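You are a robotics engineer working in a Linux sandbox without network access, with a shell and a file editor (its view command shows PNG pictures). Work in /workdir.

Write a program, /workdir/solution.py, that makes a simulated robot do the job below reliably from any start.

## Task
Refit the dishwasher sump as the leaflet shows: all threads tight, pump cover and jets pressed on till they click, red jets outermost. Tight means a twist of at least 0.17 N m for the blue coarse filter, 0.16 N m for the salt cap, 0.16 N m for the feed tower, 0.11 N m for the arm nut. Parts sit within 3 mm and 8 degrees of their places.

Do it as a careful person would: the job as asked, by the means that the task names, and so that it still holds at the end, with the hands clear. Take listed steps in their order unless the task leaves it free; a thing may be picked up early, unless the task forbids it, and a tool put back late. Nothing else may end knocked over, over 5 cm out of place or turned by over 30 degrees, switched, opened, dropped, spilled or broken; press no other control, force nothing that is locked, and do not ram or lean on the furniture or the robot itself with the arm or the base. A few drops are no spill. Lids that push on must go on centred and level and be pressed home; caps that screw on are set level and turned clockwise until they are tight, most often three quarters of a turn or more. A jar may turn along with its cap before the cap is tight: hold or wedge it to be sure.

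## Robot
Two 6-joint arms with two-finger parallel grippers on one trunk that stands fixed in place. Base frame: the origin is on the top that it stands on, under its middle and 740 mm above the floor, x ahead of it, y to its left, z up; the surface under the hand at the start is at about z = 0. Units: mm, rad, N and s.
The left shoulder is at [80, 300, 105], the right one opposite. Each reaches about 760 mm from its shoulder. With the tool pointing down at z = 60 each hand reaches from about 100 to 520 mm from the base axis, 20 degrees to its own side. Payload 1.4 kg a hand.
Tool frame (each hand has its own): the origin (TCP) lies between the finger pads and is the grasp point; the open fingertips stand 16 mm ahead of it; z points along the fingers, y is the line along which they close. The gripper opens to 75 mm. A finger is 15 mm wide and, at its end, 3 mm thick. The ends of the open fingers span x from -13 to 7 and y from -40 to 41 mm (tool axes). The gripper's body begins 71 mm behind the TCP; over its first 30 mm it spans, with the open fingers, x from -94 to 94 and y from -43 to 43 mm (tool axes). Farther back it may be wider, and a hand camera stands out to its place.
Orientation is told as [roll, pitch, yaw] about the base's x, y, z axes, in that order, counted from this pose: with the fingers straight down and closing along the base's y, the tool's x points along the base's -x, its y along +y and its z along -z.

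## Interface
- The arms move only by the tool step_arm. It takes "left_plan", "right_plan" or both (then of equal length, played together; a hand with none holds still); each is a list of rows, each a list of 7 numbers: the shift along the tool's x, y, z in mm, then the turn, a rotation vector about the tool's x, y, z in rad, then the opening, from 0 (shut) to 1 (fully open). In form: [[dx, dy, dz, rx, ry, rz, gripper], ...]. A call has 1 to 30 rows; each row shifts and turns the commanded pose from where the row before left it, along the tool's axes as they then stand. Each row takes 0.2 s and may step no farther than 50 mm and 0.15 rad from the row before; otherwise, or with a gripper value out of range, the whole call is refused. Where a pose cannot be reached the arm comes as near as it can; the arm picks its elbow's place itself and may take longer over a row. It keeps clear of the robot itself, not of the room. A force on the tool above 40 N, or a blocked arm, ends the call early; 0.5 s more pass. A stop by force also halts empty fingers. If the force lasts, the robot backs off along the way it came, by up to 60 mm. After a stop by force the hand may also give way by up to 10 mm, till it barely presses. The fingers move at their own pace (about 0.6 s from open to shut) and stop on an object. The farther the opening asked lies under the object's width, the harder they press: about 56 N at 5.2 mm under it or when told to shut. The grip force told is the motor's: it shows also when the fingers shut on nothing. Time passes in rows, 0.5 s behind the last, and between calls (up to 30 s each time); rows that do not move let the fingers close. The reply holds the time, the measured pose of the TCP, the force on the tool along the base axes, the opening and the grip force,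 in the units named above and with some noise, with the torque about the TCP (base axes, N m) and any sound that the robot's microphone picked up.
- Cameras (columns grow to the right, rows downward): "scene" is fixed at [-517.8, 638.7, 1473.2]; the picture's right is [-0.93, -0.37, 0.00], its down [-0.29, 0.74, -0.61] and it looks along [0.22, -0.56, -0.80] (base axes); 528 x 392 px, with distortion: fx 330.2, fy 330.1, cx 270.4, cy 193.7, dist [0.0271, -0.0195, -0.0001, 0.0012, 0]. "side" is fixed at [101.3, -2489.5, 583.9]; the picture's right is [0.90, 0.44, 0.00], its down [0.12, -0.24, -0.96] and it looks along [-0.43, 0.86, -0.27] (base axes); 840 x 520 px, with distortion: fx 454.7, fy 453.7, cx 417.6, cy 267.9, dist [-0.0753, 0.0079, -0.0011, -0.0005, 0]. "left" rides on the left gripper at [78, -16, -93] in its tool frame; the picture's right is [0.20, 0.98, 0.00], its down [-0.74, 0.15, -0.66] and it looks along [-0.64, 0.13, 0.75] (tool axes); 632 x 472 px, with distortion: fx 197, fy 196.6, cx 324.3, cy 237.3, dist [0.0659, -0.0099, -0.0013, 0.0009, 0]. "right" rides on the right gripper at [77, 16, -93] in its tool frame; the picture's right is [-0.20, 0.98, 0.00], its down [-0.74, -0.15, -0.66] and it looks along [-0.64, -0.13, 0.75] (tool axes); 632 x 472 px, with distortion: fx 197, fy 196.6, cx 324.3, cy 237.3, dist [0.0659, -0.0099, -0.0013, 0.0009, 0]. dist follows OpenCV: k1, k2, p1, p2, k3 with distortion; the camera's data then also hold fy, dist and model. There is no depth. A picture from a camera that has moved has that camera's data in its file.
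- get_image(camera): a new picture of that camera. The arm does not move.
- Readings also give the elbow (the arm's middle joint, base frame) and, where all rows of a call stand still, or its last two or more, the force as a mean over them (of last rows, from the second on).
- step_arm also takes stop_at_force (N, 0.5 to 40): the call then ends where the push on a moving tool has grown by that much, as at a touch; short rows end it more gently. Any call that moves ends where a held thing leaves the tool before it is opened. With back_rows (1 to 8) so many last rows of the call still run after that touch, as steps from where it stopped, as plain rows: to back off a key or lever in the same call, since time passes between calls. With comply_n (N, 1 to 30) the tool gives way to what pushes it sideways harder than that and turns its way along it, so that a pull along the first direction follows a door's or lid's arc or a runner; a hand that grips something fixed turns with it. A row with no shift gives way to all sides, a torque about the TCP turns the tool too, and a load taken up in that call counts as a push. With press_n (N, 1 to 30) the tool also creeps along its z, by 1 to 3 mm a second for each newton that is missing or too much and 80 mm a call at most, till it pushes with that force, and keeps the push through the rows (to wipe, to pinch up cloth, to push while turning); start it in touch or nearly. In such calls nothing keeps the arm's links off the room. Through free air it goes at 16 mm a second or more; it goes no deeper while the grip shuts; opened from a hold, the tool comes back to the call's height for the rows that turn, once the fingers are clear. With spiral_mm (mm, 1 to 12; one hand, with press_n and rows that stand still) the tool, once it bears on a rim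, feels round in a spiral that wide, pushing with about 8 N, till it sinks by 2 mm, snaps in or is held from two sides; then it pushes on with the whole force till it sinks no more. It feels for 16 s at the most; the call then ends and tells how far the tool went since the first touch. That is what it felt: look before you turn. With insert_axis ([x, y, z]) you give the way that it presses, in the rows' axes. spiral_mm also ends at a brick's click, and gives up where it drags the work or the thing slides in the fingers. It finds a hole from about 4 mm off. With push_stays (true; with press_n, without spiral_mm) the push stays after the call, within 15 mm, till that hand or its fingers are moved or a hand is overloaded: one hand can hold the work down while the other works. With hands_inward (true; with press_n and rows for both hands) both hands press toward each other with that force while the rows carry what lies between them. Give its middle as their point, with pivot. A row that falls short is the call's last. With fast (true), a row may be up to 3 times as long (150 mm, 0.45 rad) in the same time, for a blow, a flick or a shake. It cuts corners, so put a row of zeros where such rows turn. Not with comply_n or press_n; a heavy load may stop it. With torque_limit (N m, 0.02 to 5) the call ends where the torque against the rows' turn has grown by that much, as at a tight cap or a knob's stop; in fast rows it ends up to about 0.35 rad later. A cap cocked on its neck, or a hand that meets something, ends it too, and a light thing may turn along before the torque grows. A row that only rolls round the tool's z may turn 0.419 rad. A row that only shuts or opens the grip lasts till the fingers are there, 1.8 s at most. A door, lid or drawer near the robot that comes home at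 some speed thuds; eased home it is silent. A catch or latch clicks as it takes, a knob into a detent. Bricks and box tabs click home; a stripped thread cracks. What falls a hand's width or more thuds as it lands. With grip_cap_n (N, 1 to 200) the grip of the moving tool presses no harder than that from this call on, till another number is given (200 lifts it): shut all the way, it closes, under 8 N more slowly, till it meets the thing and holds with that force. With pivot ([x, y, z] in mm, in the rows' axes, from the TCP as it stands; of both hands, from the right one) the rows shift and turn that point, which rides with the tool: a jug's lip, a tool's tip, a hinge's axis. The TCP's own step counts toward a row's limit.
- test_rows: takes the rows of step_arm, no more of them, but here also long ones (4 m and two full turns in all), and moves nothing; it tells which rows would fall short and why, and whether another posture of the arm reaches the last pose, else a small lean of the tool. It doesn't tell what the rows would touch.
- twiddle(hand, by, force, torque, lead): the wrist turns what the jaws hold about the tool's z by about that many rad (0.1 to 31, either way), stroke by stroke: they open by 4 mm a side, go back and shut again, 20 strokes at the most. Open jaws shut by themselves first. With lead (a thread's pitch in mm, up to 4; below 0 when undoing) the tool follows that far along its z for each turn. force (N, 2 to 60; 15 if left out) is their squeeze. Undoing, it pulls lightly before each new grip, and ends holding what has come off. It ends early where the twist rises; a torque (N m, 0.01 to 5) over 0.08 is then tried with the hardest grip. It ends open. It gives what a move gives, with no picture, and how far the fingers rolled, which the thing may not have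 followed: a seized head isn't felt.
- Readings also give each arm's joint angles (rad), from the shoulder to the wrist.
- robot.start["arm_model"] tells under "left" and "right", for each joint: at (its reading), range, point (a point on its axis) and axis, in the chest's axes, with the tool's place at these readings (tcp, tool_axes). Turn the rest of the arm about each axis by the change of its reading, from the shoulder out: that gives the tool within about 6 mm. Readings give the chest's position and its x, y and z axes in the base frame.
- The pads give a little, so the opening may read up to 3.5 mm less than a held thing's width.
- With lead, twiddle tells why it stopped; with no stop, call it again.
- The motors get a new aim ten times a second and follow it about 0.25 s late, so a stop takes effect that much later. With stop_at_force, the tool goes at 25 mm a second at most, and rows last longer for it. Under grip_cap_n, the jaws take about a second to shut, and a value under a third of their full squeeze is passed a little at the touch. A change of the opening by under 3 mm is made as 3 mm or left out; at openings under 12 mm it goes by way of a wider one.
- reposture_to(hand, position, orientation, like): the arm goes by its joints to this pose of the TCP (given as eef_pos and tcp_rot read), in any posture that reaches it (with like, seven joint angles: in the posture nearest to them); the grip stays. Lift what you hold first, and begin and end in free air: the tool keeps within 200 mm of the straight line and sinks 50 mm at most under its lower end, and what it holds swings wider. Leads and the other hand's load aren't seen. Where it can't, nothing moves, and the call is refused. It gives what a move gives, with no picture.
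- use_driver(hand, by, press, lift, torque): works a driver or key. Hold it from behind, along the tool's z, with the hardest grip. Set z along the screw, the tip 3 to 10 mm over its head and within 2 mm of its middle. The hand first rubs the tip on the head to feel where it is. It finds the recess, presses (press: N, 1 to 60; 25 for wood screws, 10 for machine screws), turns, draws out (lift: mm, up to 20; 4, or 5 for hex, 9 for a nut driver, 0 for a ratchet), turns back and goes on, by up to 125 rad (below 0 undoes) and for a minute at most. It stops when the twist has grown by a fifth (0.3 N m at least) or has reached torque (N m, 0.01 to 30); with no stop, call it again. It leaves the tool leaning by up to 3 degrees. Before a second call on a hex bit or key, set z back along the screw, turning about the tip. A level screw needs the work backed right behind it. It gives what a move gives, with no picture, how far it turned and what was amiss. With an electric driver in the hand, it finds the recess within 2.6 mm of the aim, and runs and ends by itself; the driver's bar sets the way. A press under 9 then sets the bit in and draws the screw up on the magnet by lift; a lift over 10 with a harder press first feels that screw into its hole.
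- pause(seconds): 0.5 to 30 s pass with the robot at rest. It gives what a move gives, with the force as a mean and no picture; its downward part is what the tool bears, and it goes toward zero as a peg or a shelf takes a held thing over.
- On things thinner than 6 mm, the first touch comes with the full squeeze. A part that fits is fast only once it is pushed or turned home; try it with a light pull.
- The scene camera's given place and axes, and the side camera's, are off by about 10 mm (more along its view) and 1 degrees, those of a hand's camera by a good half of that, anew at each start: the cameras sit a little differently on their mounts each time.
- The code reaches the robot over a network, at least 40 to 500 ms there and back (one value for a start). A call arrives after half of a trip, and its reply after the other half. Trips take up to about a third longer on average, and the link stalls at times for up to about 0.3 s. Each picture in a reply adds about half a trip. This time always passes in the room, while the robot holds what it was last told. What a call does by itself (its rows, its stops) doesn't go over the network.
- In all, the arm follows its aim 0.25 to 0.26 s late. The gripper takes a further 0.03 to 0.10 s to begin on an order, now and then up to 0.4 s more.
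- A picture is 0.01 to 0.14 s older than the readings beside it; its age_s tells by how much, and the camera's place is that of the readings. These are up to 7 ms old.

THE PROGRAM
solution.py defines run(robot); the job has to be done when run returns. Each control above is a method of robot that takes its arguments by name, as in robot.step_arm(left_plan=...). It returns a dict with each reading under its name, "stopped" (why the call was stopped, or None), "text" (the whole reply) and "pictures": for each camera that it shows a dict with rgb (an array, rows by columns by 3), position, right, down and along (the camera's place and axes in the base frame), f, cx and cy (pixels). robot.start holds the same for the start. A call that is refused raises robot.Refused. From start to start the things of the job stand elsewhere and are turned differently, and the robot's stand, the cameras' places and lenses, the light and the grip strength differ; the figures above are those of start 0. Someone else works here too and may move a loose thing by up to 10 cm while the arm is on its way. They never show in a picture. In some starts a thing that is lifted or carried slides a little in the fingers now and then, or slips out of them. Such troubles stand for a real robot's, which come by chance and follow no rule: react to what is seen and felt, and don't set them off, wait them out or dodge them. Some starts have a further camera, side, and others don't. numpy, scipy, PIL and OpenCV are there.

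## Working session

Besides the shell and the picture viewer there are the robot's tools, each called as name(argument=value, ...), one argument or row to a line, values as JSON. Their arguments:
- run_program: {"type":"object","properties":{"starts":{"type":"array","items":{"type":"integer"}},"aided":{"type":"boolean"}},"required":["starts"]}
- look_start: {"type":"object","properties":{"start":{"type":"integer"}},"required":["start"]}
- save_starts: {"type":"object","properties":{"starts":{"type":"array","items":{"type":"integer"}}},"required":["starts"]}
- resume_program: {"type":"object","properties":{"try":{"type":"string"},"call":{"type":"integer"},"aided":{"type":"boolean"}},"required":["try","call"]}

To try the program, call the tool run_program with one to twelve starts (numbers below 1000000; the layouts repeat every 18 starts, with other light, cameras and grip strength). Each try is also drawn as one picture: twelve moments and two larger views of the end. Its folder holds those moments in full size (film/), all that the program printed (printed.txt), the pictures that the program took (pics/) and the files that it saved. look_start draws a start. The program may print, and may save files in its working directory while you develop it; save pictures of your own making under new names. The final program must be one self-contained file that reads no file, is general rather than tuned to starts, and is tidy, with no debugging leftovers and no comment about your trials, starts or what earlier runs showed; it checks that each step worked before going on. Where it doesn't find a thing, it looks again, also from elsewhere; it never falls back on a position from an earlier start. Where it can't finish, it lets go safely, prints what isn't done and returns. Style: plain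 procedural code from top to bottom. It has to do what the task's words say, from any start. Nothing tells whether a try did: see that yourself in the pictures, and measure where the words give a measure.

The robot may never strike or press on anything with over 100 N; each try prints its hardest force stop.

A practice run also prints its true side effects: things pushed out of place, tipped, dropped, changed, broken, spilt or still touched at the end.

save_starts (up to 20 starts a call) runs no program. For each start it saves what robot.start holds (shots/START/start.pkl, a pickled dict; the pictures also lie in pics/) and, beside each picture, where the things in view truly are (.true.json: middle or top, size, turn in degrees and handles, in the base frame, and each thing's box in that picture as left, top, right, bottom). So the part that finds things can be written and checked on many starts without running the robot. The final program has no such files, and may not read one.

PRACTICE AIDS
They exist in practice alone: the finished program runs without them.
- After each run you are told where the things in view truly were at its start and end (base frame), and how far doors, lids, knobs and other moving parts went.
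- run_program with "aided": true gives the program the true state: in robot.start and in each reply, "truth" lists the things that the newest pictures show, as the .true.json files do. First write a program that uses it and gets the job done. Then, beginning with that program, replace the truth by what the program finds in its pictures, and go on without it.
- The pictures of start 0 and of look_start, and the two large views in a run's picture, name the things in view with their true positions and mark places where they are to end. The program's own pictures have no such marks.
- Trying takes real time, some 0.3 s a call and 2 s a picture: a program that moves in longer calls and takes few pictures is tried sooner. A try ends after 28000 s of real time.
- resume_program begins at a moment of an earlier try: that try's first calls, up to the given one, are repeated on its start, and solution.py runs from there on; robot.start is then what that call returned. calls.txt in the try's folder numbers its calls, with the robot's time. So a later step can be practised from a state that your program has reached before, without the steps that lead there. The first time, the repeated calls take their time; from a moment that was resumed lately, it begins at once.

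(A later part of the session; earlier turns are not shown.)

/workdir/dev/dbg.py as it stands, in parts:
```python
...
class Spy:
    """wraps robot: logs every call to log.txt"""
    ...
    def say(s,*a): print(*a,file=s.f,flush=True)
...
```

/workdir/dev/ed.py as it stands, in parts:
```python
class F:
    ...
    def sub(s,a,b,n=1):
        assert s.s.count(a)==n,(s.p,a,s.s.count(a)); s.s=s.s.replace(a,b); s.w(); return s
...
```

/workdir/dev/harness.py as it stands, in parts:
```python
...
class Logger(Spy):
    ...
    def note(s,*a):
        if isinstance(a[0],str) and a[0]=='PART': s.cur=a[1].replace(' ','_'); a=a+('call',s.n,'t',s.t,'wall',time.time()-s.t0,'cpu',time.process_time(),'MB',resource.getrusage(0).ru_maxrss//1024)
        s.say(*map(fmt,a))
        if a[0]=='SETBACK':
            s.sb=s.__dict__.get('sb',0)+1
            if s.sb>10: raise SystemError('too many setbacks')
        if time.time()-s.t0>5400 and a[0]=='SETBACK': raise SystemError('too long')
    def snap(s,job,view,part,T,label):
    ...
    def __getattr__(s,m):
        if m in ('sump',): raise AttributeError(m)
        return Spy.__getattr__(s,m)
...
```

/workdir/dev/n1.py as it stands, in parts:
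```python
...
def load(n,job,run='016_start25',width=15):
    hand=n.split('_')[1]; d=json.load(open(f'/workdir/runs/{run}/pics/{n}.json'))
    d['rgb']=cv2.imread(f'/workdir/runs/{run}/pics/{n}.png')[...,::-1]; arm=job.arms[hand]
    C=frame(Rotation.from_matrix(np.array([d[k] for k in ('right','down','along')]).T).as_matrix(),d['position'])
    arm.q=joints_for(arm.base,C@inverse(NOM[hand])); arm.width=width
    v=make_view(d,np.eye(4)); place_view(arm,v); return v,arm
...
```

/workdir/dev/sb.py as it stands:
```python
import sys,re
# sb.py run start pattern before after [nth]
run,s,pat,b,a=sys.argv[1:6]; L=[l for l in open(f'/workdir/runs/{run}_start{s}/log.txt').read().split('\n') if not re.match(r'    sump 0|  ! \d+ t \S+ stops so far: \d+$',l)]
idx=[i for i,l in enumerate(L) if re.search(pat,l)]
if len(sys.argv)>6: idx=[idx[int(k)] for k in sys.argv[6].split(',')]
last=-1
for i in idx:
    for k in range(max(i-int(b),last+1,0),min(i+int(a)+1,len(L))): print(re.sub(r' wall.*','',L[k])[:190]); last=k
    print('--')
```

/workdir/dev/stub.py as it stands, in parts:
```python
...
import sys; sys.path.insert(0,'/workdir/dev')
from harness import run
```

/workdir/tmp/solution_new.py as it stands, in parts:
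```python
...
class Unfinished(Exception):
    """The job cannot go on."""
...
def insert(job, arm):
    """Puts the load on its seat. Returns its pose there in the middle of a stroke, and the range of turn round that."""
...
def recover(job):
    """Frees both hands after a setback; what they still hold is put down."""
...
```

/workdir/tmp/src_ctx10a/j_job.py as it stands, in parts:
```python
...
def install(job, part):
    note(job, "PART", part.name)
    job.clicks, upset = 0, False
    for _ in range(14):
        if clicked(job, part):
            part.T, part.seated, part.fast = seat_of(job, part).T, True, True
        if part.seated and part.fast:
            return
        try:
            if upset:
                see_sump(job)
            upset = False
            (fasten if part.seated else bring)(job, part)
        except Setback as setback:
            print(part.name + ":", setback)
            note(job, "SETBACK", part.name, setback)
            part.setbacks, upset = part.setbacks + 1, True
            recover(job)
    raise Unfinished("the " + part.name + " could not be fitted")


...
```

run_program(
  starts=[1012,1013,1014,1015,1016,1017,1018,1019,1020,1021,1022,1029],
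  aided=true,
)

```text
start 1012: the program ran to its end; ended at 1609 s after 850 calls; force stops 0; side effects: none; picture: runs/027_start1012/film.png
truly, at the start (base frame, mm): pump impeller middle [238.0, -107.0, 25.0], turned 98.0 degrees; flat sieve middle [433.0, 295.0, 19.0], turned -90.0 degrees; fine filter middle [354.0, 471.0, 32.0], turned -101.0 degrees; salt strainer middle [375.0, -127.0, 24.0], turned -132.0 degrees; spray arm middle [245.0, 97.0, 24.0], turned 88.0 degrees; pump cover middle [227.0, -273.0, 28.0], turned -4.0 degrees; blue coarse filter middle [292.0, 372.0, 37.0], turned -26.0 degrees; salt cap middle [322.0, -280.0, 27.0], turned 163.0 degrees; feed tower middle [464.0, 452.0, 27.0], turned -14.0 degrees; arm nut middle [152.0, 355.0, 10.0], turned 159.0 degrees; red jet middle [530.0, -158.0, 9.0], turned 73.0 degrees; green jet middle [432.0, -329.0, 20.0], turned -133.0 degrees; green jet middle [495.0, -369.0, 8.0], turned 180.0 degrees; red jet middle [482.0, -253.0, 20.0], turned 151.0 degrees; dishwasher sump middle [400.0, 60.0, 32.0], turned -90.0 degrees; red tea towel middle [366.0, -531.0, 25.0], its own corners [[510.0, -547.0, 1.0], [363.0, -467.0, 3.0], [269.0, -610.0, 1.0], [381.0, -602.0, 1.0]], 21% lying open
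truly, at the end (base frame, mm): pump impeller middle [348.0, 8.0, 49.0], turned 101.0 degrees; flat sieve middle [383.0, 141.0, 43.0], turned -116.0 degrees; fine filter middle [383.0, 142.0, 56.0], turned -164.0 degrees; salt strainer middle [436.0, -40.0, 48.0], turned -122.0 degrees; yellow bearing ring middle [422.0, 60.0, 102.0], turned -142.0 degrees; spray arm middle [422.0, 59.0, 119.0], turned 91.0 degrees; pump cover middle [348.0, 8.0, 52.0], turned 63.0 degrees; blue coarse filter middle [382.0, 142.0, 63.0], turned 2.0 degrees; salt cap middle [436.0, -40.0, 51.0], turned -97.0 degrees; feed tower middle [422.0, 60.0, 87.0], turned -86.0 degrees; arm nut middle [422.0, 60.0, 135.0], turned 33.0 degrees; red jet middle [420.0, 184.0, 131.0], turned 169.0 degrees; green jet middle [423.0, -9.0, 131.0], turned -102.0 degrees; green jet middle [421.0, 127.0, 131.0], turned -126.0 degrees; red jet middle [424.0, -66.0, 131.0], turned 177.0 degrees; red tea towel middle [366.0, -531.0, 25.0], its own corners [[510.0, -547.0, 1.0], [363.0, -467.0, 3.0], [269.0, -610.0, 1.0], [381.0, -602.0, 1.0]], 21% lying open
The sump is refitted. Twists in N m: salt cap 0.46, coarse filter 0.87, feed tower 0.67, arm nut 0.37

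start 1013: the program ran to its end; ended at 1382 s after 749 calls; force stops 0; side effects: none; picture: runs/027_start1013/film.png
truly, at the start (base frame, mm): flat sieve middle [341.0, 406.0, 19.0], turned -81.0 degrees; fine filter middle [515.0, 441.0, 28.0], turned 2.0 degrees; salt strainer middle [343.0, -55.0, 24.0], turned -90.0 degrees; yellow bearing ring middle [253.0, 395.0, 26.0], turned -90.0 degrees; spray arm middle [219.0, 177.0, 24.0], turned -90.0 degrees; pump cover middle [272.0, -220.0, 28.0], turned 151.0 degrees; blue coarse filter middle [377.0, 517.0, 37.0], turned -167.0 degrees; salt cap middle [426.0, -273.0, 22.0], turned -164.0 degrees; feed tower middle [532.0, 716.0, 17.0], turned 68.0 degrees; arm nut middle [162.0, 392.0, 10.0], turned 143.0 degrees; red jet middle [458.0, -14.0, 20.0], turned -77.0 degrees; green jet middle [523.0, -206.0, 9.0], turned -63.0 degrees; red jet middle [392.0, -139.0, 20.0], turned -171.0 degrees; red tea towel middle [366.0, -431.0, 25.0], its own corners [[510.0, -447.0, 1.0], [363.0, -367.0, 3.0], [269.0, -510.0, 1.0], [381.0, -502.0, 1.0]], 21% lying open; beige work board middle [358.0, 160.0, 11.0], turned -90.0 degrees; dishwasher sump middle [400.0, 160.0, 32.0], turned -90.0 degrees
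truly, at the end (base frame, mm): flat sieve middle [383.0, 242.0, 43.0], turned -128.0 degrees; fine filter middle [382.0, 242.0, 56.0], turned -1.0 degrees; yellow bearing ring middle [422.0, 159.0, 102.0], turned -151.0 degrees; spray arm middle [422.0, 159.0, 119.0], turned -92.0 degrees; pump cover middle [348.0, 108.0, 52.0], turned -157.0 degrees; blue coarse filter middle [382.0, 242.0, 63.0], turned -148.0 degrees; salt cap middle [436.0, 59.0, 51.0], turned -22.0 degrees; feed tower middle [422.0, 159.0, 87.0], turned 50.0 degrees; arm nut middle [422.0, 159.0, 135.0], turned 42.0 degrees; red jet middle [417.0, 34.0, 131.0], turned -137.0 degrees; green jet middle [424.0, 227.0, 131.0], turned -160.0 degrees; green jet middle [419.0, 91.0, 131.0], turned 173.0 degrees; red jet middle [427.0, 284.0, 131.0], turned -113.0 degrees; red tea towel middle [366.0, -431.0, 25.0], its own corners [[510.0, -447.0, 1.0], [363.0, -367.0, 3.0], [269.0, -510.0, 1.0], [381.0, -502.0, 1.0]], 21% lying open; beige work board middle [358.0, 160.0, 11.0], turned -90.0 degrees; dishwasher sump middle [400.0, 160.0, 32.0], turned -90.0 degrees
flat sieve: it is no longer where it was
The sump is refitted. Twists in N m: salt cap 0.83, coarse filter 1.03, feed tower 0.87, arm nut 0.31

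start 1014: the program ran to its end; ended at 1286 s after 764 calls; force stops 0; side effects: none; picture: runs/027_start1014/film.png
truly, at the start (base frame, mm): pump impeller middle [156.0, -79.0, 14.0], turned 33.0 degrees; flat sieve middle [433.0, 295.0, 19.0], turned -90.0 degrees; fine filter middle [330.0, 525.0, 23.0], turned -174.0 degrees; salt strainer middle [343.0, -155.0, 24.0], turned -90.0 degrees; spray arm middle [246.0, 60.0, 24.0], turned -90.0 degrees; pump cover middle [273.0, -188.0, 28.0], turned 51.0 degrees; blue coarse filter middle [420.0, 446.0, 37.0], turned -127.0 degrees; salt cap middle [296.0, -312.0, 27.0], turned -161.0 degrees; feed tower middle [327.0, 281.0, 28.0], turned -105.0 degrees; arm nut middle [223.0, 247.0, 21.0], turned -99.0 degrees; red jet middle [493.0, -130.0, 20.0], turned -68.0 degrees; green jet middle [409.0, -182.0, 20.0], turned -113.0 degrees; green jet middle [388.0, -411.0, 8.0], turned -9.0 degrees; red jet middle [441.0, -342.0, 20.0], turned -115.0 degrees; dishwasher sump middle [400.0, 60.0, 32.0], turned -90.0 degrees; red tea towel middle [366.0, -531.0, 25.0], its own corners [[510.0, -547.0, 1.0], [363.0, -467.0, 3.0], [269.0, -610.0, 1.0], [381.0, -602.0, 1.0]], 21% lying open
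truly, at the end (base frame, mm): pump impeller middle [348.0, 8.0, 49.0], turned 70.0 degrees; flat sieve middle [382.0, 142.0, 43.0], turned -123.0 degrees; fine filter middle [382.0, 142.0, 56.0], turned 88.0 degrees; salt strainer middle [435.0, -40.0, 48.0], turned -87.0 degrees; yellow bearing ring middle [422.0, 59.0, 102.0], turned -159.0 degrees; spray arm middle [422.0, 60.0, 119.0], turned -90.0 degrees; pump cover middle [348.0, 8.0, 52.0], turned 59.0 degrees; blue coarse filter middle [382.0, 142.0, 63.0], turned -124.0 degrees; salt cap middle [435.0, -40.0, 51.0], turned -73.0 degrees; feed tower middle [422.0, 60.0, 87.0], turned 80.0 degrees; arm nut middle [422.0, 60.0, 135.0], turned -89.0 degrees; red jet middle [421.0, 185.0, 131.0], turned 5.0 degrees; green jet middle [422.0, -8.0, 131.0], turned -90.0 degrees; green jet middle [422.0, 128.0, 131.0], turned -103.0 degrees; red jet middle [423.0, -65.0, 131.0], turned -75.0 degrees; red tea towel middle [366.0, -531.0, 25.0], its own corners [[510.0, -547.0, 1.0], [363.0, -467.0, 3.0], [269.0, -610.0, 1.0], [381.0, -602.0, 1.0]], 21% lying open
The sump is refitted. Twists in N m: salt cap 0.82, coarse filter 0.68, feed tower 0.74, arm nut 0.66

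start 1015: the program ran to its end; ended at 1385 s after 834 calls; force stops 0; side effects: none; picture: runs/027_start1015/film.png
truly, at the start (base frame, mm): pump impeller middle [162.0, 85.0, 14.0], turned -43.0 degrees; flat sieve middle [433.0, 295.0, 19.0], turned -90.0 degrees; fine filter middle [403.0, 390.0, 32.0], turned -173.0 degrees; salt strainer middle [399.0, -123.0, 24.0], turned -135.0 degrees; spray arm middle [246.0, 60.0, 24.0], turned -90.0 degrees; pump cover middle [172.0, -84.0, 17.0], turned 2.0 degrees; blue coarse filter middle [294.0, 459.0, 37.0], turned -37.0 degrees; salt cap middle [479.0, -350.0, 27.0], turned -159.0 degrees; feed tower middle [502.0, 470.0, 27.0], turned 47.0 degrees; arm nut middle [148.0, 312.0, 10.0], turned 9.0 degrees; red jet middle [456.0, -105.0, 20.0], turned 26.0 degrees; green jet middle [401.0, -170.0, 20.0], turned -90.0 degrees; red jet middle [410.0, -378.0, 9.0], turned -36.0 degrees; dishwasher sump middle [400.0, 60.0, 32.0], turned -90.0 degrees; red tea towel middle [366.0, -531.0, 25.0], its own corners [[510.0, -547.0, 1.0], [363.0, -467.0, 3.0], [269.0, -610.0, 1.0], [381.0, -602.0, 1.0]], 21% lying open; beige work board middle [358.0, 60.0, 11.0], turned -90.0 degrees
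truly, at the end (base frame, mm): flat sieve middle [382.0, 141.0, 43.0], turned -103.0 degrees; fine filter middle [382.0, 142.0, 56.0], turned 144.0 degrees; salt strainer middle [435.0, -40.0, 48.0], turned -130.0 degrees; yellow bearing ring middle [422.0, 60.0, 102.0], turned -147.0 degrees; spray arm middle [422.0, 60.0, 119.0], turned -92.0 degrees; pump cover middle [348.0, 8.0, 52.0], turned 31.0 degrees; blue coarse filter middle [382.0, 142.0, 63.0], turned -36.0 degrees; salt cap middle [436.0, -40.0, 51.0], turned -54.0 degrees; feed tower middle [422.0, 60.0, 87.0], turned -75.0 degrees; arm nut middle [422.0, 60.0, 135.0], turned 72.0 degrees; red jet middle [418.0, -65.0, 131.0], turned -29.0 degrees; green jet middle [420.0, -8.0, 131.0], turned -68.0 degrees; green jet middle [424.0, 128.0, 131.0], turned -160.0 degrees; red jet middle [425.0, 184.0, 131.0], turned 147.0 degrees; red tea towel middle [366.0, -531.0, 25.0], its own corners [[510.0, -547.0, 1.0], [363.0, -467.0, 3.0], [269.0, -610.0, 1.0], [381.0, -602.0, 1.0]], 21% lying open
salt strainer: it is no longer where it was
The sump is refitted. Twists in N m: salt cap 0.82, coarse filter 0.64, feed tower 0.57, arm nut 0.32

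start 1016: the program ran to its end; ended at 1350 s after 827 calls; force stops 0; side effects: none; picture: runs/027_start1016/film.png
truly, at the start (base frame, mm): flat sieve middle [433.0, 195.0, 19.0], turned -90.0 degrees; fine filter middle [473.0, 318.0, 32.0], turned 30.0 degrees; salt strainer middle [373.0, -219.0, 24.0], turned 87.0 degrees; spray arm middle [166.0, -316.0, 13.0], turned -99.0 degrees; pump cover middle [248.0, -25.0, 28.0], turned 87.0 degrees; blue coarse filter middle [343.0, 351.0, 37.0], turned 170.0 degrees; salt cap middle [326.0, -355.0, 27.0], turned 180.0 degrees; feed tower middle [333.0, 215.0, 63.0], turned -90.0 degrees; arm nut middle [194.0, 211.0, 10.0], turned -159.0 degrees; red jet middle [428.0, -210.0, 20.0], turned 145.0 degrees; green jet middle [292.0, -242.0, 20.0], turned -139.0 degrees; red jet middle [483.0, -324.0, 20.0], turned 36.0 degrees; dishwasher sump middle [400.0, -40.0, 32.0], turned -90.0 degrees; beige work board middle [358.0, -40.0, 11.0], turned -90.0 degrees; sump leaflet middle [628.0, -85.0, 133.0], turned -90.0 degrees; red tea towel middle [366.0, -631.0, 25.0], its own corners [[510.0, -647.0, 1.0], [363.0, -567.0, 3.0], [269.0, -710.0, 1.0], [381.0, -702.0, 1.0]], 21% lying open
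truly, at the end (base frame, mm): flat sieve middle [384.0, 42.0, 43.0], turned -136.0 degrees; fine filter middle [383.0, 43.0, 56.0], turned -9.0 degrees; salt strainer middle [436.0, -139.0, 48.0], turned 89.0 degrees; yellow bearing ring middle [423.0, -40.0, 102.0], turned -124.0 degrees; spray arm middle [423.0, -40.0, 119.0], turned -90.0 degrees; pump cover middle [349.0, -92.0, 52.0], turned 70.0 degrees; blue coarse filter middle [383.0, 42.0, 63.0], turned -175.0 degrees; salt cap middle [437.0, -140.0, 51.0], turned -78.0 degrees; feed tower middle [423.0, -40.0, 87.0], turned -54.0 degrees; arm nut middle [423.0, -40.0, 135.0], turned -128.0 degrees; red tea towel middle [366.0, -631.0, 25.0], its own corners [[510.0, -647.0, 1.0], [363.0, -567.0, 3.0], [269.0, -710.0, 1.0], [381.0, -702.0, 1.0]], 21% lying open
red jet: it does not go onto its seat
red jet: it slipped out of the fingers
The sump is refitted. Twists in N m: salt cap 0.56, coarse filter 0.72, feed tower 0.96, arm nut 0.62

start 1017: the program ran to its end; ended at 1220 s after 715 calls; force stops 0; side effects: none; picture: runs/027_start1017/film.png
truly, at the start (base frame, mm): flat sieve middle [432.0, 308.0, 19.0], turned 95.0 degrees; fine filter middle [436.0, 492.0, 27.0], turned -69.0 degrees; salt strainer middle [348.0, -116.0, 24.0], turned -10.0 degrees; spray arm middle [246.0, 60.0, 24.0], turned -90.0 degrees; pump cover middle [251.0, -193.0, 28.0], turned 141.0 degrees; blue coarse filter middle [326.0, 473.0, 37.0], turned -173.0 degrees; salt cap middle [507.0, -357.0, 22.0], turned -42.0 degrees; feed tower middle [333.0, 315.0, 63.0], turned -90.0 degrees; red jet middle [492.0, -158.0, 20.0], turned -155.0 degrees; green jet middle [348.0, -209.0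, 20.0], turned -46.0 degrees; green jet middle [411.0, -251.0, 20.0], turned -47.0 degrees; red jet middle [404.0, -298.0, 20.0], turned -149.0 degrees; dishwasher sump middle [400.0, 60.0, 32.0], turned -90.0 degrees; red tea towel middle [366.0, -531.0, 25.0], its own corners [[510.0, -547.0, 1.0], [363.0, -467.0, 3.0], [269.0, -610.0, 1.0], [381.0, -602.0, 1.0]], 21% lying open; beige work board middle [358.0, 60.0, 11.0], turned -90.0 degrees; sump leaflet middle [621.0, 54.0, 133.0], turned -91.0 degrees
truly, at the end (base frame, mm): flat sieve middle [382.0, 141.0, 43.0], turned 54.0 degrees; fine filter middle [382.0, 142.0, 56.0], turned -135.0 degrees; salt strainer middle [435.0, -40.0, 48.0], turned -3.0 degrees; spray arm middle [422.0, 59.0, 119.0], turned -85.0 degrees; pump cover middle [347.0, 8.0, 52.0], turned 162.0 degrees; blue coarse filter middle [382.0, 142.0, 63.0], turned -168.0 degrees; salt cap middle [435.0, -40.0, 51.0], turned 57.0 degrees; feed tower middle [422.0, 60.0, 87.0], turned -67.0 degrees; arm nut middle [422.0, 60.0, 135.0], turned -164.0 degrees; red jet middle [411.0, 184.0, 131.0], turned -162.0 degrees; green jet middle [427.0, -9.0, 131.0], turned -12.0 degrees; green jet middle [416.0, 127.0, 131.0], turned 2.0 degrees; red jet middle [432.0, -65.0, 131.0], turned -121.0 degrees; red tea towel middle [366.0, -531.0, 25.0], its own corners [[510.0, -547.0, 1.0], [363.0, -467.0, 3.0], [269.0, -610.0, 1.0], [381.0, -602.0, 1.0]], 21% lying open
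The sump is refitted. Twists in N m: salt cap 0.41, coarse filter 0.86, feed tower 0.67, arm nut 0.51

start 1018: the program ran to its end; ended at 1443 s after 772 calls; force stops 0; side effects: none; picture: runs/027_start1018/film.png
truly, at the start (base frame, mm): pump impeller middle [150.0, -11.0, 14.0], turned -157.0 degrees; flat sieve middle [445.0, 534.0, 19.0], turned 174.0 degrees; fine filter middle [327.0, 572.0, 32.0], turned 163.0 degrees; salt strainer middle [313.0, -36.0, 24.0], turned 102.0 degrees; yellow bearing ring middle [253.0, 395.0, 26.0], turned -90.0 degrees; spray arm middle [230.0, 127.0, 24.0], turned 95.0 degrees; pump cover middle [279.0, -157.0, 28.0], turned 86.0 degrees; blue coarse filter middle [462.0, 396.0, 37.0], turned -50.0 degrees; salt cap middle [437.0, -201.0, 27.0], turned -30.0 degrees; feed tower middle [343.0, 475.0, 28.0], turned -89.0 degrees; arm nut middle [182.0, 459.0, 10.0], turned 107.0 degrees; red jet middle [514.0, -42.0, 9.0], turned 101.0 degrees; green jet middle [477.0, -269.0, 9.0], turned -76.0 degrees; green jet middle [353.0, -252.0, 20.0], turned 15.0 degrees; red jet middle [377.0, -209.0, 20.0], turned -66.0 degrees; red tea towel middle [366.0, -431.0, 25.0], its own corners [[510.0, -447.0, 1.0], [363.0, -367.0, 3.0], [269.0, -510.0, 1.0], [381.0, -502.0, 1.0]], 21% lying open
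truly, at the end (base frame, mm): pump impeller middle [348.0, 108.0, 49.0], turned -112.0 degrees; flat sieve middle [382.0, 241.0, 43.0], turned 138.0 degrees; fine filter middle [382.0, 242.0, 56.0], turned 112.0 degrees; salt strainer middle [435.0, 59.0, 48.0], turned 123.0 degrees; yellow bearing ring middle [422.0, 159.0, 102.0], turned -158.0 degrees; spray arm middle [422.0, 159.0, 119.0], turned 85.0 degrees; pump cover middle [347.0, 108.0, 52.0], turned 114.0 degrees; blue coarse filter middle [382.0, 242.0, 63.0], turned -9.0 degrees; salt cap middle [435.0, 59.0, 51.0], turned 42.0 degrees; feed tower middle [422.0, 160.0, 87.0], turned -124.0 degrees; arm nut middle [422.0, 160.0, 135.0], turned 61.0 degrees; red jet middle [433.0, 284.0, 131.0], turned 164.0 degrees; green jet middle [428.0, 227.0, 131.0], turned 63.0 degrees; green jet middle [416.0, 91.0, 131.0], turned 42.0 degrees; red jet middle [411.0, 35.0, 131.0], turned -43.0 degrees; red tea towel middle [366.0, -431.0, 25.0], its own corners [[510.0, -447.0, 1.0], [363.0, -367.0, 3.0], [269.0, -510.0, 1.0], [381.0, -502.0, 1.0]], 21% lying open
flat sieve: it is no longer where it was
The sump is refitted. Twists in N m: salt cap 0.55, coarse filter 0.77, feed tower 0.44, arm nut 0.49

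start 1019: the program ran to its end; ended at 1248 s after 771 calls; force stops 0; side effects: none; picture: runs/027_start1019/film.png
truly, at the start (base frame, mm): pump impeller middle [249.0, -175.0, 25.0], turned 25.0 degrees; flat sieve middle [433.0, 245.0, 19.0], turned -90.0 degrees; fine filter middle [438.0, 355.0, 32.0], turned -90.0 degrees; salt strainer middle [343.0, -205.0, 24.0], turned -90.0 degrees; yellow bearing ring middle [253.0, 245.0, 26.0], turned -90.0 degrees; spray arm middle [203.0, 67.0, 22.0], turned -110.0 degrees; pump cover middle [229.0, -345.0, 28.0], turned 114.0 degrees; blue coarse filter middle [332.0, 401.0, 37.0], turned 114.0 degrees; salt cap middle [360.0, -336.0, 27.0], turned 11.0 degrees; feed tower middle [418.0, 417.0, 28.0], turned 149.0 degrees; arm nut middle [251.0, 356.0, 21.0], turned -27.0 degrees; red jet middle [392.0, -170.0, 20.0], turned 118.0 degrees; green jet middle [501.0, -372.0, 20.0], turned 4.0 degrees; green jet middle [355.0, -245.0, 20.0], turned -173.0 degrees; red jet middle [297.0, -272.0, 20.0], turned 67.0 degrees; dishwasher sump middle [400.0, 10.0, 32.0], turned -90.0 degrees
truly, at the end (base frame, mm): pump impeller middle [348.0, -42.0, 49.0], turned 26.0 degrees; flat sieve middle [382.0, 92.0, 43.0], turned -106.0 degrees; fine filter middle [383.0, 92.0, 56.0], turned -166.0 degrees; salt strainer middle [436.0, -90.0, 48.0], turned -72.0 degrees; yellow bearing ring middle [422.0, 10.0, 102.0], turned -127.0 degrees; spray arm middle [422.0, 10.0, 119.0], turned -90.0 degrees; pump cover middle [348.0, -42.0, 52.0], turned -159.0 degrees; blue coarse filter middle [383.0, 92.0, 63.0], turned 110.0 degrees; salt cap middle [436.0, -90.0, 51.0], turned 110.0 degrees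; feed tower middle [422.0, 10.0, 87.0], turned -167.0 degrees; arm nut middle [422.0, 10.0, 135.0], turned -73.0 degrees; red jet middle [423.0, -115.0, 131.0], turned 99.0 degrees; green jet middle [422.0, 78.0, 131.0], turned 59.0 degrees; green jet middle [423.0, -58.0, 131.0], turned -160.0 degrees; red jet middle [422.0, 135.0, 131.0], turned 94.0 degrees; red tea towel middle [366.0, -581.0, 25.0], its own corners [[510.0, -597.0, 1.0], [363.0, -517.0, 3.0], [269.0, -660.0, 1.0], [381.0, -652.0, 1.0]], 21% lying open
The sump is refitted. Twists in N m: salt cap 0.53, coarse filter 0.73, feed tower 0.42, arm nut 0.55

start 1020: the simulator could not run this start; take another

start 1021: the program ran to its end; ended at 1318 s after 770 calls; force stops 0; side effects: none; picture: runs/027_start1021/film.png
truly, at the start (base frame, mm): pump impeller middle [150.0, -410.0, 19.0], turned -102.0 degrees; flat sieve middle [383.0, 195.0, 19.0], turned -90.0 degrees; fine filter middle [417.0, 393.0, 27.0], turned 26.0 degrees; salt strainer middle [286.0, -232.0, 24.0], turned 6.0 degrees; spray arm middle [196.0, -40.0, 24.0], turned -90.0 degrees; blue coarse filter middle [356.0, 295.0, 37.0], turned 12.0 degrees; salt cap middle [295.0, -331.0, 27.0], turned 38.0 degrees; feed tower middle [265.0, 385.0, 27.0], turned 92.0 degrees; red jet middle [398.0, -230.0, 20.0], turned -90.0 degrees; green jet middle [349.0, -261.0, 20.0], turned 103.0 degrees; green jet middle [443.0, -287.0, 20.0], turned -179.0 degrees; red jet middle [425.0, -443.0, 20.0], turned -33.0 degrees; sump leaflet middle [570.0, -100.0, 133.0], turned -90.0 degrees; dishwasher sump middle [350.0, -40.0, 32.0], turned -90.0 degrees; beige work board middle [308.0, -40.0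, 11.0], turned -90.0 degrees; red tea towel middle [316.0, -631.0, 25.0], its own corners [[460.0, -647.0, 1.0], [313.0, -567.0, 3.0], [219.0, -710.0, 1.0], [331.0, -702.0, 1.0]], 21% lying open
truly, at the end (base frame, mm): pump impeller middle [298.0, -92.0, 49.0], turned 39.0 degrees; flat sieve middle [332.0, 41.0, 43.0], turned -121.0 degrees; fine filter middle [332.0, 42.0, 56.0], turned -46.0 degrees; salt strainer middle [386.0, -140.0, 48.0], turned 24.0 degrees; yellow bearing ring middle [372.0, -41.0, 102.0], turned -107.0 degrees; spray arm middle [372.0, -41.0, 119.0], turned -86.0 degrees; pump cover middle [298.0, -92.0, 52.0], turned -135.0 degrees; blue coarse filter middle [332.0, 42.0, 63.0], turned 9.0 degrees; salt cap middle [386.0, -140.0, 51.0], turned 129.0 degrees; feed tower middle [372.0, -40.0, 87.0], turned -15.0 degrees; arm nut middle [372.0, -40.0, 135.0], turned 108.0 degrees; red tea towel middle [316.0, -631.0, 25.0], its own corners [[460.0, -647.0, 1.0], [313.0, -567.0, 3.0], [219.0, -710.0, 1.0], [331.0, -702.0, 1.0]], 21% lying open
spray arm: it slipped out of the fingers
The sump is refitted. Twists in N m: salt cap 0.47, coarse filter 0.84, feed tower 0.79, arm nut 0.34

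start 1022: the program ran to its end; ended at 1324 s after 798 calls; force stops 0; side effects: none; picture: runs/027_start1022/film.png
truly, at the start (base frame, mm): pump impeller middle [177.0, 9.0, 14.0], turned -162.0 degrees; flat sieve middle [433.0, 345.0, 19.0], turned -90.0 degrees; fine filter middle [494.0, 446.0, 32.0], turned -20.0 degrees; salt strainer middle [479.0, -79.0, 24.0], turned -64.0 degrees; yellow bearing ring middle [253.0, 345.0, 26.0], turned -90.0 degrees; spray arm middle [246.0, 110.0, 24.0], turned -90.0 degrees; pump cover middle [162.0, -203.0, 17.0], turned -126.0 degrees; blue coarse filter middle [393.0, 569.0, 22.0], turned 17.0 degrees; salt cap middle [424.0, -206.0, 27.0], turned -127.0 degrees; feed tower middle [295.0, 435.0, 28.0], turned -9.0 degrees; arm nut middle [198.0, 356.0, 15.0], turned -89.0 degrees; red jet middle [412.0, -86.0, 20.0], turned 149.0 degrees; green jet middle [396.0, -297.0, 20.0], turned 12.0 degrees; green jet middle [532.0, -308.0, 9.0], turned 65.0 degrees; red tea towel middle [366.0, -481.0, 25.0], its own corners [[510.0, -497.0, 1.0], [363.0, -417.0, 3.0], [269.0, -560.0, 1.0], [381.0, -552.0, 1.0]], 21% lying open; outlet tee middle [346.0, -336.0, -231.0], turned -90.0 degrees
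truly, at the end (base frame, mm): flat sieve middle [382.0, 192.0, 43.0], turned -109.0 degrees; fine filter middle [382.0, 192.0, 56.0], turned -56.0 degrees; salt strainer middle [436.0, 10.0, 48.0], turned -37.0 degrees; yellow bearing ring middle [422.0, 110.0, 102.0], turned -167.0 degrees; spray arm middle [422.0, 110.0, 119.0], turned -85.0 degrees; pump cover middle [348.0, 58.0, 52.0], turned -27.0 degrees; blue coarse filter middle [382.0, 192.0, 63.0], turned 38.0 degrees; salt cap middle [436.0, 10.0, 51.0], turned -57.0 degrees; feed tower middle [422.0, 110.0, 87.0], turned 160.0 degrees; arm nut middle [422.0, 110.0, 135.0], turned -176.0 degrees; red jet middle [432.0, -15.0, 131.0], turned 151.0 degrees; green jet middle [428.0, 42.0, 131.0], turned 73.0 degrees; green jet middle [417.0, 178.0, 131.0], turned 153.0 degrees; red jet middle [412.0, 234.0, 131.0], turned 56.0 degrees; red tea towel middle [366.0, -481.0, 25.0], its own corners [[510.0, -497.0, 1.0], [363.0, -417.0, 3.0], [269.0, -560.0, 1.0], [381.0, -552.0, 1.0]], 21% lying open
The sump is refitted. Twists in N m: salt cap 0.40, coarse filter 0.83, feed tower 0.53, arm nut 0.51

start 1029: the program ran to its end; ended at 1384 s after 740 calls; force stops 0; side effects: none; picture: runs/027_start1029/film.png
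truly, at the start (base frame, mm): pump impeller middle [242.0, -329.0, 25.0], turned 81.0 degrees; flat sieve middle [457.0, 352.0, 19.0], turned 98.0 degrees; fine filter middle [355.0, 427.0, 32.0], turned -156.0 degrees; salt strainer middle [362.0, -157.0, 24.0], turned -11.0 degrees; yellow bearing ring middle [253.0, 295.0, 26.0], turned -90.0 degrees; spray arm middle [186.0, 78.0, 13.0], turned -92.0 degrees; pump cover middle [188.0, -228.0, 22.0], turned 21.0 degrees; blue coarse filter middle [488.0, 473.0, 37.0], turned -164.0 degrees; salt cap middle [479.0, -262.0, 27.0], turned -28.0 degrees; feed tower middle [347.0, 349.0, 28.0], turned -45.0 degrees; arm nut middle [280.0, 345.0, 21.0], turned 127.0 degrees; red jet middle [415.0, -136.0, 20.0], turned -15.0 degrees; green jet middle [419.0, -218.0, 20.0], turned -80.0 degrees; green jet middle [306.0, -320.0, 20.0], turned -106.0 degrees; red jet middle [412.0, -368.0, 9.0], turned -54.0 degrees; dishwasher sump middle [400.0, 60.0, 32.0], turned -90.0 degrees
truly, at the end (base frame, mm): pump impeller middle [348.0, 8.0, 49.0], turned 160.0 degrees; flat sieve middle [382.0, 141.0, 43.0], turned 67.0 degrees; fine filter middle [382.0, 142.0, 56.0], turned 163.0 degrees; salt strainer middle [435.0, -40.0, 48.0], turned 3.0 degrees; yellow bearing ring middle [422.0, 59.0, 102.0], turned -147.0 degrees; spray arm middle [422.0, 59.0, 119.0], turned -88.0 degrees; pump cover middle [348.0, 8.0, 52.0], turned -167.0 degrees; blue coarse filter middle [382.0, 142.0, 63.0], turned -154.0 degrees; salt cap middle [436.0, -41.0, 51.0], turned 52.0 degrees; feed tower middle [422.0, 59.0, 87.0], turned 155.0 degrees; arm nut middle [422.0, 59.0, 135.0], turned 111.0 degrees; red jet middle [427.0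, -66.0, 131.0], turned -42.0 degrees; green jet middle [425.0, -9.0, 131.0], turned -50.0 degrees; green jet middle [419.0, 127.0, 131.0], turned -28.0 degrees; red jet middle [417.0, 184.0, 131.0], turned 101.0 degrees; red tea towel middle [366.0, -531.0, 25.0], its own corners [[510.0, -547.0, 1.0], [363.0, -467.0, 3.0], [269.0, -610.0, 1.0], [381.0, -602.0, 1.0]], 21% lying open
The sump is refitted. Twists in N m: salt cap 0.55, coarse filter 0.70, feed tower 0.45, arm nut 0.54
```

```bash
cd /workdir; ls runs/027_start1020 2>/dev/null && tail -5 runs/027_start1020/log.txt | cut -c1-200; python dev/sb.py 027 1021 SETBACK 10 14 | cut -c1-220; python dev/sb.py 027 1016 SETBACK 24 10 | cut -c1-220
```

```text
      #83 p93 inspect 0.82: mine-true [-0.7 0.7 -2.0] true [196.0, -40.0, 24.0] tilt 0 yaw -90.0 [11.0, 36.0]
  plan right 3.38 lean 30.00 46.20 joints (0.99 -0.15 2.37 0.43 -0.33 -0.47) False
  again [0.1 0.6 0.3] 0.67 296 0.74
      #84 p94 again 0.67: mine-true [-0.6 1.1 -1.6] true [196.0, -40.0, 24.0] tilt 0 yaw -90.0 [11.0, 36.0]
  again [-0.5 -0.2 0.3] 0.63 407 0.72
      #85 p95 again 0.63: mine-true [-1.0 1.0 -1.4] true [196.0, -40.0, 24.0] tilt 0 yaw -90.0 [11.0, 36.0]
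  grip right miss [0.5 0.0 -1.6] width 44.90 46.20 F [-0.6 0.0 1.7]
  load [-1.2 0.2 -0.4 -0.1 -0.1 0.3] 0.60 393 y 0.21
      #86 p96 load 0.60: mine-true [-0.2 1.2 -1.0] true [195.0, -54.0, 60.0] tilt 1 yaw -90.0 [46.0, 74.0]
  ! 450 t 772.8 stopped in row 7 (right hand): the held thing left the tool; the commanded pose is now the measured one
SETBACK spray arm it slipped out of the fingers
  support [-0.3 0.3 -0.5 0.2 -0.1 0.0] 0.61 80 2
      #87 p100 support 0.61: mine-true [-0.3 0.2 -0.9] true [372.0, -40.0, 87.0] tilt 0 yaw -15.0 [35.0, 139.0]
  on seat snug [-0.3 0.8 -3.2] 0.27 free [6.1 -2.5 -3.1] 19.91 0.29 512 miss 1.50
      #88 p100 seat 0.27: mine-true [37.3 8.9 33.1] true [334.0, -48.0, 82.0] tilt 15 yaw -83.0 [30.0, 134.0]
  inspect [375.8 -37.6 47.2] right ((0.84 [339.0 -44.3 80.0] 15.44) (0.84 [339.0 -44.3 80.1] 15.44) (0.26 [353.1 -46.3 68.7] 13.56) (0.18 [353.3 -44.9 64.7] 13.92))
      #89 p100 inspect 0.84: mine-true [0.4 -0.0 -2.0] true [334.0, -48.0, 82.0] tilt 15 yaw -83.0 [30.0, 134.0]
      #90 p100 inspect 0.84: mine-true [0.4 -0.0 -2.0] true [334.0, -48.0, 82.0] tilt 15 yaw -83.0 [30.0, 134.0]
  plan left 3.71 lean 35.00 32.60 joints (-0.82 0.37 1.47 1.01 0.18 0.60) False
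  again [-1.2 -0.7 0.4] 0.69 332 0.59
      #91 p101 again 0.69: mine-true [-0.7 -0.7 -1.5] true [334.0, -48.0, 82.0] tilt 15 yaw -83.0 [30.0, 134.0]
  again [0.9 0.7 0.8] 0.67 414 0.38
      #92 p102 again 0.67: mine-true [0.1 0.3 -0.7] true [334.0, -48.0, 82.0] tilt 15 yaw -83.0 [30.0, 134.0]
  grip left miss [0.8 1.1 0.3] width 32.50 32.60 F [-0.2 0.4 0.3]
  load [0.7 -0.1 -0.6 -0.1 0.1 -0.5] 0.63 353 y -0.06
--
  load [0.3 0.1 -0.4 0.0 0.2 -0.0] 0.67 50 y 0.35
      #130 p127 load 0.67: mine-true [1.8 0.0 -0.2] true [432.0, -165.0, 132.0] tilt 4 yaw 105.0 [122.0, 142.0]
      #131 p127 tipped 0.54: mine-true [-0.2 0.1 -0.8] true [423.0, -40.0, 119.0] tilt 4 yaw -84.0 [97.0, 142.0]
  slip [-1.5 0.3 8.9] sight [93.6 23.9 -25.9] doubt 9.19 depth 1.31 score 0.54 tilt 3.84
  support [0.7 0.4 0.6 0.1 -0.5 0.3] 0.54 228 2
      #132 p128 support 0.54: mine-true [0.7 -0.6 -0.1] true [423.0, -39.0, 119.0] tilt 0 yaw -84.0 [106.0, 131.0]
  hover [0.1 -0.2 12.4] 3.46 rim 8.60 bearing 2.50
    lower 5.41 [-0.3 -0.3 5.2] F [0.4 0.6 1.7]
    lower -1.75 [2.5 0.7 1.3] F [0.4 -0.7 2.5]
    wiggle 1.20 [0.3 -0.3 -0.7] F [1.9 1.8 5.0]
  load [0.1 0.0 -0.7 0.1 0.1 -0.1] 0.62 44 y 0.21
      #133 p129 load 0.62: mine-true [2.0 -0.3 -0.7] true [435.0, -165.0, 132.0] tilt 4 yaw 105.0 [122.0, 142.0]
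      #134 p129 tipped 0.52: mine-true [0.1 -0.1 -1.2] true [423.0, -40.0, 119.0] tilt 4 yaw -83.0 [96.0, 142.0]
  slip [-0.7 -0.1 9.2] sight [93.8 23.9 -25.0] doubt 9.74 depth 2.01 score 0.52 tilt 4.03
  support [0.8 0.8 0.3 0.1 -0.5 -0.7] 0.54 229 2
      #135 p130 support 0.54: mine-true [0.8 -0.2 -0.4] true [423.0, -39.0, 119.0] tilt 0 yaw -84.0 [106.0, 131.0]
  hover [0.6 0.2 13.0] 3.47 rim 8.60 bearing 2.50
    lower 5.98 [1.0 -0.2 6.8] F [0.9 0.9 1.1]
    lower -1.02 [2.8 0.8 2.3] F [1.8 -0.6 2.2]
    wiggle 1.20 [0.7 -0.3 0.1] F [1.7 1.6 4.5]
  load [1.2 0.1 -1.4 -0.1 0.0 0.0] 0.65 49 y 0.04
      #136 p131 load 0.65: mine-true [2.5 0.7 -0.4] true [434.0, -166.0, 132.0] tilt 4 yaw 105.0 [122.0, 142.0]
      #137 p131 tipped 0.54: mine-true [-0.0 0.3 -0.6] true [423.0, -40.0, 119.0] tilt 4 yaw -84.0 [96.0, 142.0]
  slip [1.0 -0.2 8.6] sight [93.8 23.7 -25.4] doubt 9.51 depth 1.85 score 0.54 tilt 4.05
SETBACK red jet it does not go onto its seat
    pull [2.0 0.9 10.1] F [0.7 0.0 -0.5]
  load [0.8 0.2 -1.0 -0.2 0.2 0.2] 0.73 53 y -0.01
      #138 p132 load 0.73: mine-true [3.3 0.7 0.4] true [428.0, -170.0, 184.0] tilt 5 yaw 105.0 [174.0, 194.0]
  put down 0 [437.1 -227.6 11.0] 0.00 0.00
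  load [0.4 0.1 -0.3 0.1 0.2 -0.1] 0.67 53 y 0.05
      #139 p133 load 0.67: mine-true [2.6 -1.0 -0.1] true [418.0, -230.0, 42.0] tilt 2 yaw 90.0 [32.0, 51.0]
    lower -2.65 [0.8 0.4 -0.2] F [-1.4 0.1 3.8]
    lower -9.65 [2.0 0.6 -0.4] F [-4.2 0.1 9.6]
  support [-0.6 0.3 -0.7 -0.1 -0.2 0.4] 0.50 183 2
      #140 p135 support 0.50: mine-true [-0.5 -0.6 -1.4] true [423.0, -39.0, 119.0] tilt 0 yaw -83.0 [106.0, 131.0]
--
      #151 p143 seat 0.60: mine-true [-0.2 1.0 0.6] true [449.0, -162.0, 131.0] tilt 0 yaw 62.0 [122.0, 140.0]
KEEP 759
PART spray arm call 759 t 1262.90
  straighten right -0.43 -12.08 [453.0 -159.2 143.8]
  again [0.6 -0.9 -0.6] 0.53 183 0.33
      #152 p144 again 0.53: mine-true [0.2 -0.4 -1.1] true [423.0, -39.0, 119.0] tilt 0 yaw -78.0 [106.0, 131.0]
  grip right miss [-1.6 0.3 -1.1] width 14.80 15.80 F [1.4 -0.4 0.3]
  support [0.7 -0.8 -0.1 0.1 -0.2 0.0] 0.37 75 2
      #153 p145 support 0.37: mine-true [0.6 -0.8 -0.6] true [423.0, -40.0, 87.0] tilt 0 yaw -54.0 [35.0, 139.0]
  on seat snug [-0.0 -0.1 -0.0] 0.55 free [-0.1 -0.2 0.0] 0.49 0.55 183 miss 0.10
      #154 p145 seat 0.55: mine-true [0.4 -1.0 -0.7] true [423.0, -40.0, 119.0] tilt 0 yaw -90.0 [106.0, 131.0]
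PART red jet call 768 t 1273.20
  inspect [490.0 -323.0 20.4] right ((0.56 [491.6 -321.6 19.4] 0.07))
      #155 p147 inspect 0.56: mine-true [2.2 -0.7 -0.6] true [483.0, -324.0, 20.0] tilt 0 yaw 36.0 [11.0, 29.0]
      #156 p147 inspect 0.56: mine-true [2.2 -0.7 -0.6] true [483.0, -324.0, 20.0] tilt 0 yaw 36.0 [11.0, 29.0]
  plan right 2.88 lean 40.00 15.80 joints (-0.06 0.25 2.05 0.19 -0.03 -0.06) False
  again [0.3 -0.2 1.1] 0.59 66 0.72
      #157 p148 again 0.59: mine-true [2.4 -0.9 0.5] true [483.0, -324.0, 20.0] tilt 0 yaw 36.0 [11.0, 29.0]
  again [-0.8 0.1 -0.3] 0.65 72 0.63
      #158 p149 again 0.65: mine-true [1.6 -0.8 0.2] true [483.0, -324.0, 20.0] tilt 0 yaw 36.0 [11.0, 29.0]
  grip right miss [0.8 0.1 -0.2] width 14.80 15.80 F [0.9 -0.8 2.1]
  load [-0.4 0.2 -0.5 -0.1 0.2 0.1] 0.71 54 y 0.21
      #159 p150 load 0.71: mine-true [1.6 -1.0 1.1] true [470.0, -323.0, 54.0] tilt 0 yaw 35.0 [45.0, 63.0]
  ! 780 t 1289.7 stopped in row 4 (right hand): the held thing left the tool; the commanded pose is now the measured one
SETBACK red jet it slipped out of the fingers
  support [-0.9 0.2 -0.6 0.1 -0.1 0.1] 0.55 163 2
      #160 p152 support 0.55: mine-true [-0.9 0.2 -1.3] true [423.0, -40.0, 119.0] tilt 0 yaw -90.0 [106.0, 131.0]
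  inspect [478.6 -214.6 20.2] right ((0.03 [488.9 -214.9 20.4] 0.03) (0.03 [488.9 -214.9 20.4] 0.03) (0.01 [480.5 -212.6 20.1] 0.00) (0.01 [481.8 -212.6 20.0] 0.01))
      #161 p154 inspect 0.03: mine-true [8.9 56.1 0.4] true [473.0, -274.0, 20.0] tilt 0 yaw 41.0 [11.0, 29.0]
      #162 p154 inspect 0.03: mine-true [8.9 56.1 0.4] true [473.0, -274.0, 20.0] tilt 0 yaw 41.0 [11.0, 29.0]
  inspect [480.8 -271.8 19.4] right ((0.65 [479.9 -271.7 20.7] 0.25) (0.64 [480.0 -271.7 20.7] 0.23) (0.64 [480.0 -271.7 20.7] 0.26) (0.64 [479.9 -271.7 20.7] 0.14))
      #163 p156 inspect 0.65: mine-true [0.3 -0.8 0.7] true [473.0, -274.0, 20.0] tilt 0 yaw 41.0 [11.0, 29.0]
      #164 p156 inspect 0.65: mine-true [0.3 -0.8 0.7] true [473.0, -274.0, 20.0] tilt 0 yaw 41.0 [11.0, 29.0]
  plan right 2.86 lean 40.00 15.80 joints (0.09 0.21 2.10 0.18 0.09 0.08) False
  again [0.1 1.2 0.4] 0.56 66 0.69
--
```

```bash
cd /workdir; grep -H "slipped" runs/*/printed.txt | sed 's/runs.//;s/.printed.txt//' ; echo; grep -H "left the tool" runs/*/log.txt | sed 's/runs.//;s/.log.txt//' | cut -c1-110; ls -d runs/* | wc -l
```

```text
015_start18:coarse filter: it slipped out of the fingers
015_start19:flat sieve: it slipped out of the fingers
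015_start31:coarse filter: it slipped out of the fingers
015_start34:coarse filter: it slipped out of the fingers
015_start34:Stopped: it slipped out of the fingers
019_start27:red jet: it slipped out of the fingers
019_start47:spray arm: it slipped out of the fingers
019_start47:spray arm: it slipped out of the fingers
024_start1005:red jet: it slipped out of the fingers
024_start1010:spray arm: it slipped out of the fingers
027_start1016:red jet: it slipped out of the fingers
027_start1021:spray arm: it slipped out of the fingers

015_start18:  ! 317 t 642.2 stopped in row 1 (left hand): the held thing left the tool; the commanded pose is 
015_start19:  ! 39 t 89.3 stopped in row 5 (left hand): the held thing left the tool; the commanded pose is no
015_start31:  ! 423 t 822.8 stopped in row 2 (left hand): the held thing left the tool; the commanded pose is 
015_start34:  ! 430 t 815.1 stopped in row 1 (left hand): the held thing left the tool; the commanded pose is 
015_start34:  ! 768 t 1447.2 stops so far: 2 | stopped in row 3 (left hand): the held thing left the tool; the
019_start27:  ! 752 t 1493.3 stops so far: 1 | stopped in row 4 (right hand): the held thing left the tool; th
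019_start47:  ! 420 t 789.8 stopped in row 4 (left hand): the held thing left the tool; the commanded pose is 
019_start47:  ! 437 t 821.5 stopped in row 3 (left hand): the held thing left the tool; the commanded pose is 
024_start1005:  ! 716 t 1406.2 stopped in row 3 (right hand): the held thing left the tool; the commanded pose
024_start1010:  ! 439 t 738.0 stopped in row 5 (left hand): the held thing left the tool; the commanded pose i
027_start1016:  ! 780 t 1289.7 stopped in row 4 (right hand): the held thing left the tool; the commanded pose
027_start1021:  ! 450 t 772.8 stopped in row 7 (right hand): the held thing left the tool; the commanded pose 
106
```

```bash
cd /workdir; cat > dev/harness2.py <<'E'
# fault injection: the harness opens the gripper in mid-carry
from harness import *
import inspect as insp, zlib
CH={'spray arm':1.0,'red jet':0.6,'green jet':0.25,'flat sieve':0.5}
class Dropper(Logger):
    def __init__(s,robot):
        Logger.__init__(s,robot); s.rng=np.random.default_rng(zlib.crc32(robot.start['pictures']['left']['rgb'].tobytes())); s.todo=[]; s.job=None
    def note(s,*a):
        s.sb=0; Logger.note(s,*a)
    def keep(s,job): s.job=job; Logger.keep(s,job)
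    def arm_part(s,part):
        s.todo=[]
        if not part.seated and s.rng.random()<CH.get(part.name,0.22):
            s.todo=['lift' if s.rng.random()<0.2 else 'travel' for _ in range(2 if part.kind=='spray arm' else 1)]
    def step_arm(s,**k):
        call=Spy.__getattr__(s,'step_arm'); names=[f.function for f in insp.stack()[:7]]
        key=[x for x in k if x.endswith('_plan')][0]; rows=k[key]
        arm=s.job and s.job.arms[key[:-5]]
        if not(s.todo and arm and arm.load and s.todo[0] in names and 'held_down' not in names and len(rows)>=4 and rows[0][6]==0): return call(**k)
        how=s.todo.pop(0); n=int(s.rng.integers(2,len(rows)+1)); rows=[list(r) for r in rows[:n+1]]
        for r in rows[n-1:]: r[6]=min((arm.width+16)/75,1)
        call(**{key:rows}); r=dict(call(**{key:[[0]*6+[0]]*2})); r['stopped']='left'; r['text']+=' left the tool'
        s.say('DROP',arm.load.name,how,'row',n,'of',len(k[key]),'call',s.n); return r
def run(robot):
    L=Dropper(robot); install0=j_job.install
    def install(job,part):
        L.arm_part(part)
        try: install0(job,part)
        except Unfinished as e:
            L.say('LOST',part.name,e); print('LOST',e); L.keep(job)
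            if part.kind in ('tower','spray arm','ring','fine filter'): raise
            recover(job)
    j_job.install=install
    try: j_job.run(L)
    except Exception: L.say(traceback.format_exc()); print(traceback.format_exc()[-500:])
    L.note('PART','end')
E
sed 's/from harness import/from harness2 import/' dev/stub.py > dev/stub2.py; cat dev/stub2.py; grep -n "def keep" -A2 dev/harness.py; python - <<'E'
import sys; sys.path.insert(0,'dev')
from ed import F
f=F('dev/harness.py')
f.sub("if time.time()-s.t0>5400","if time.time()-s.t0>6600")
f=F('src/j_job.py')
f.sub('''            recover(job)
    raise Unfinished("the " + part.name + " could not be fitted")''','''            recover(job)
            job.robot.keep(job)  # DEV
    raise Unfinished("the " + part.name + " could not be fitted")''')
E
cd dev; python -c "import harness2"; cd ..; cp dev/stub2.py solution.py; python dev/jets.py 027 1016:-40 1021:-40
```

```text
import os; os.environ['OPENBLAS_NUM_THREADS']='1'; os.environ['OMP_NUM_THREADS']='1'
import sys; sys.path.insert(0,'/workdir/dev')
from harness2 import run
35:    def keep(s,job):
36-        d=dict(job.__dict__); d.pop('robot'); pickle.dump(Record(**d),open(f'job{s.n}.pkl','wb')); s.say('KEEP',s.n)
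37-    def resumed(s,job):
```

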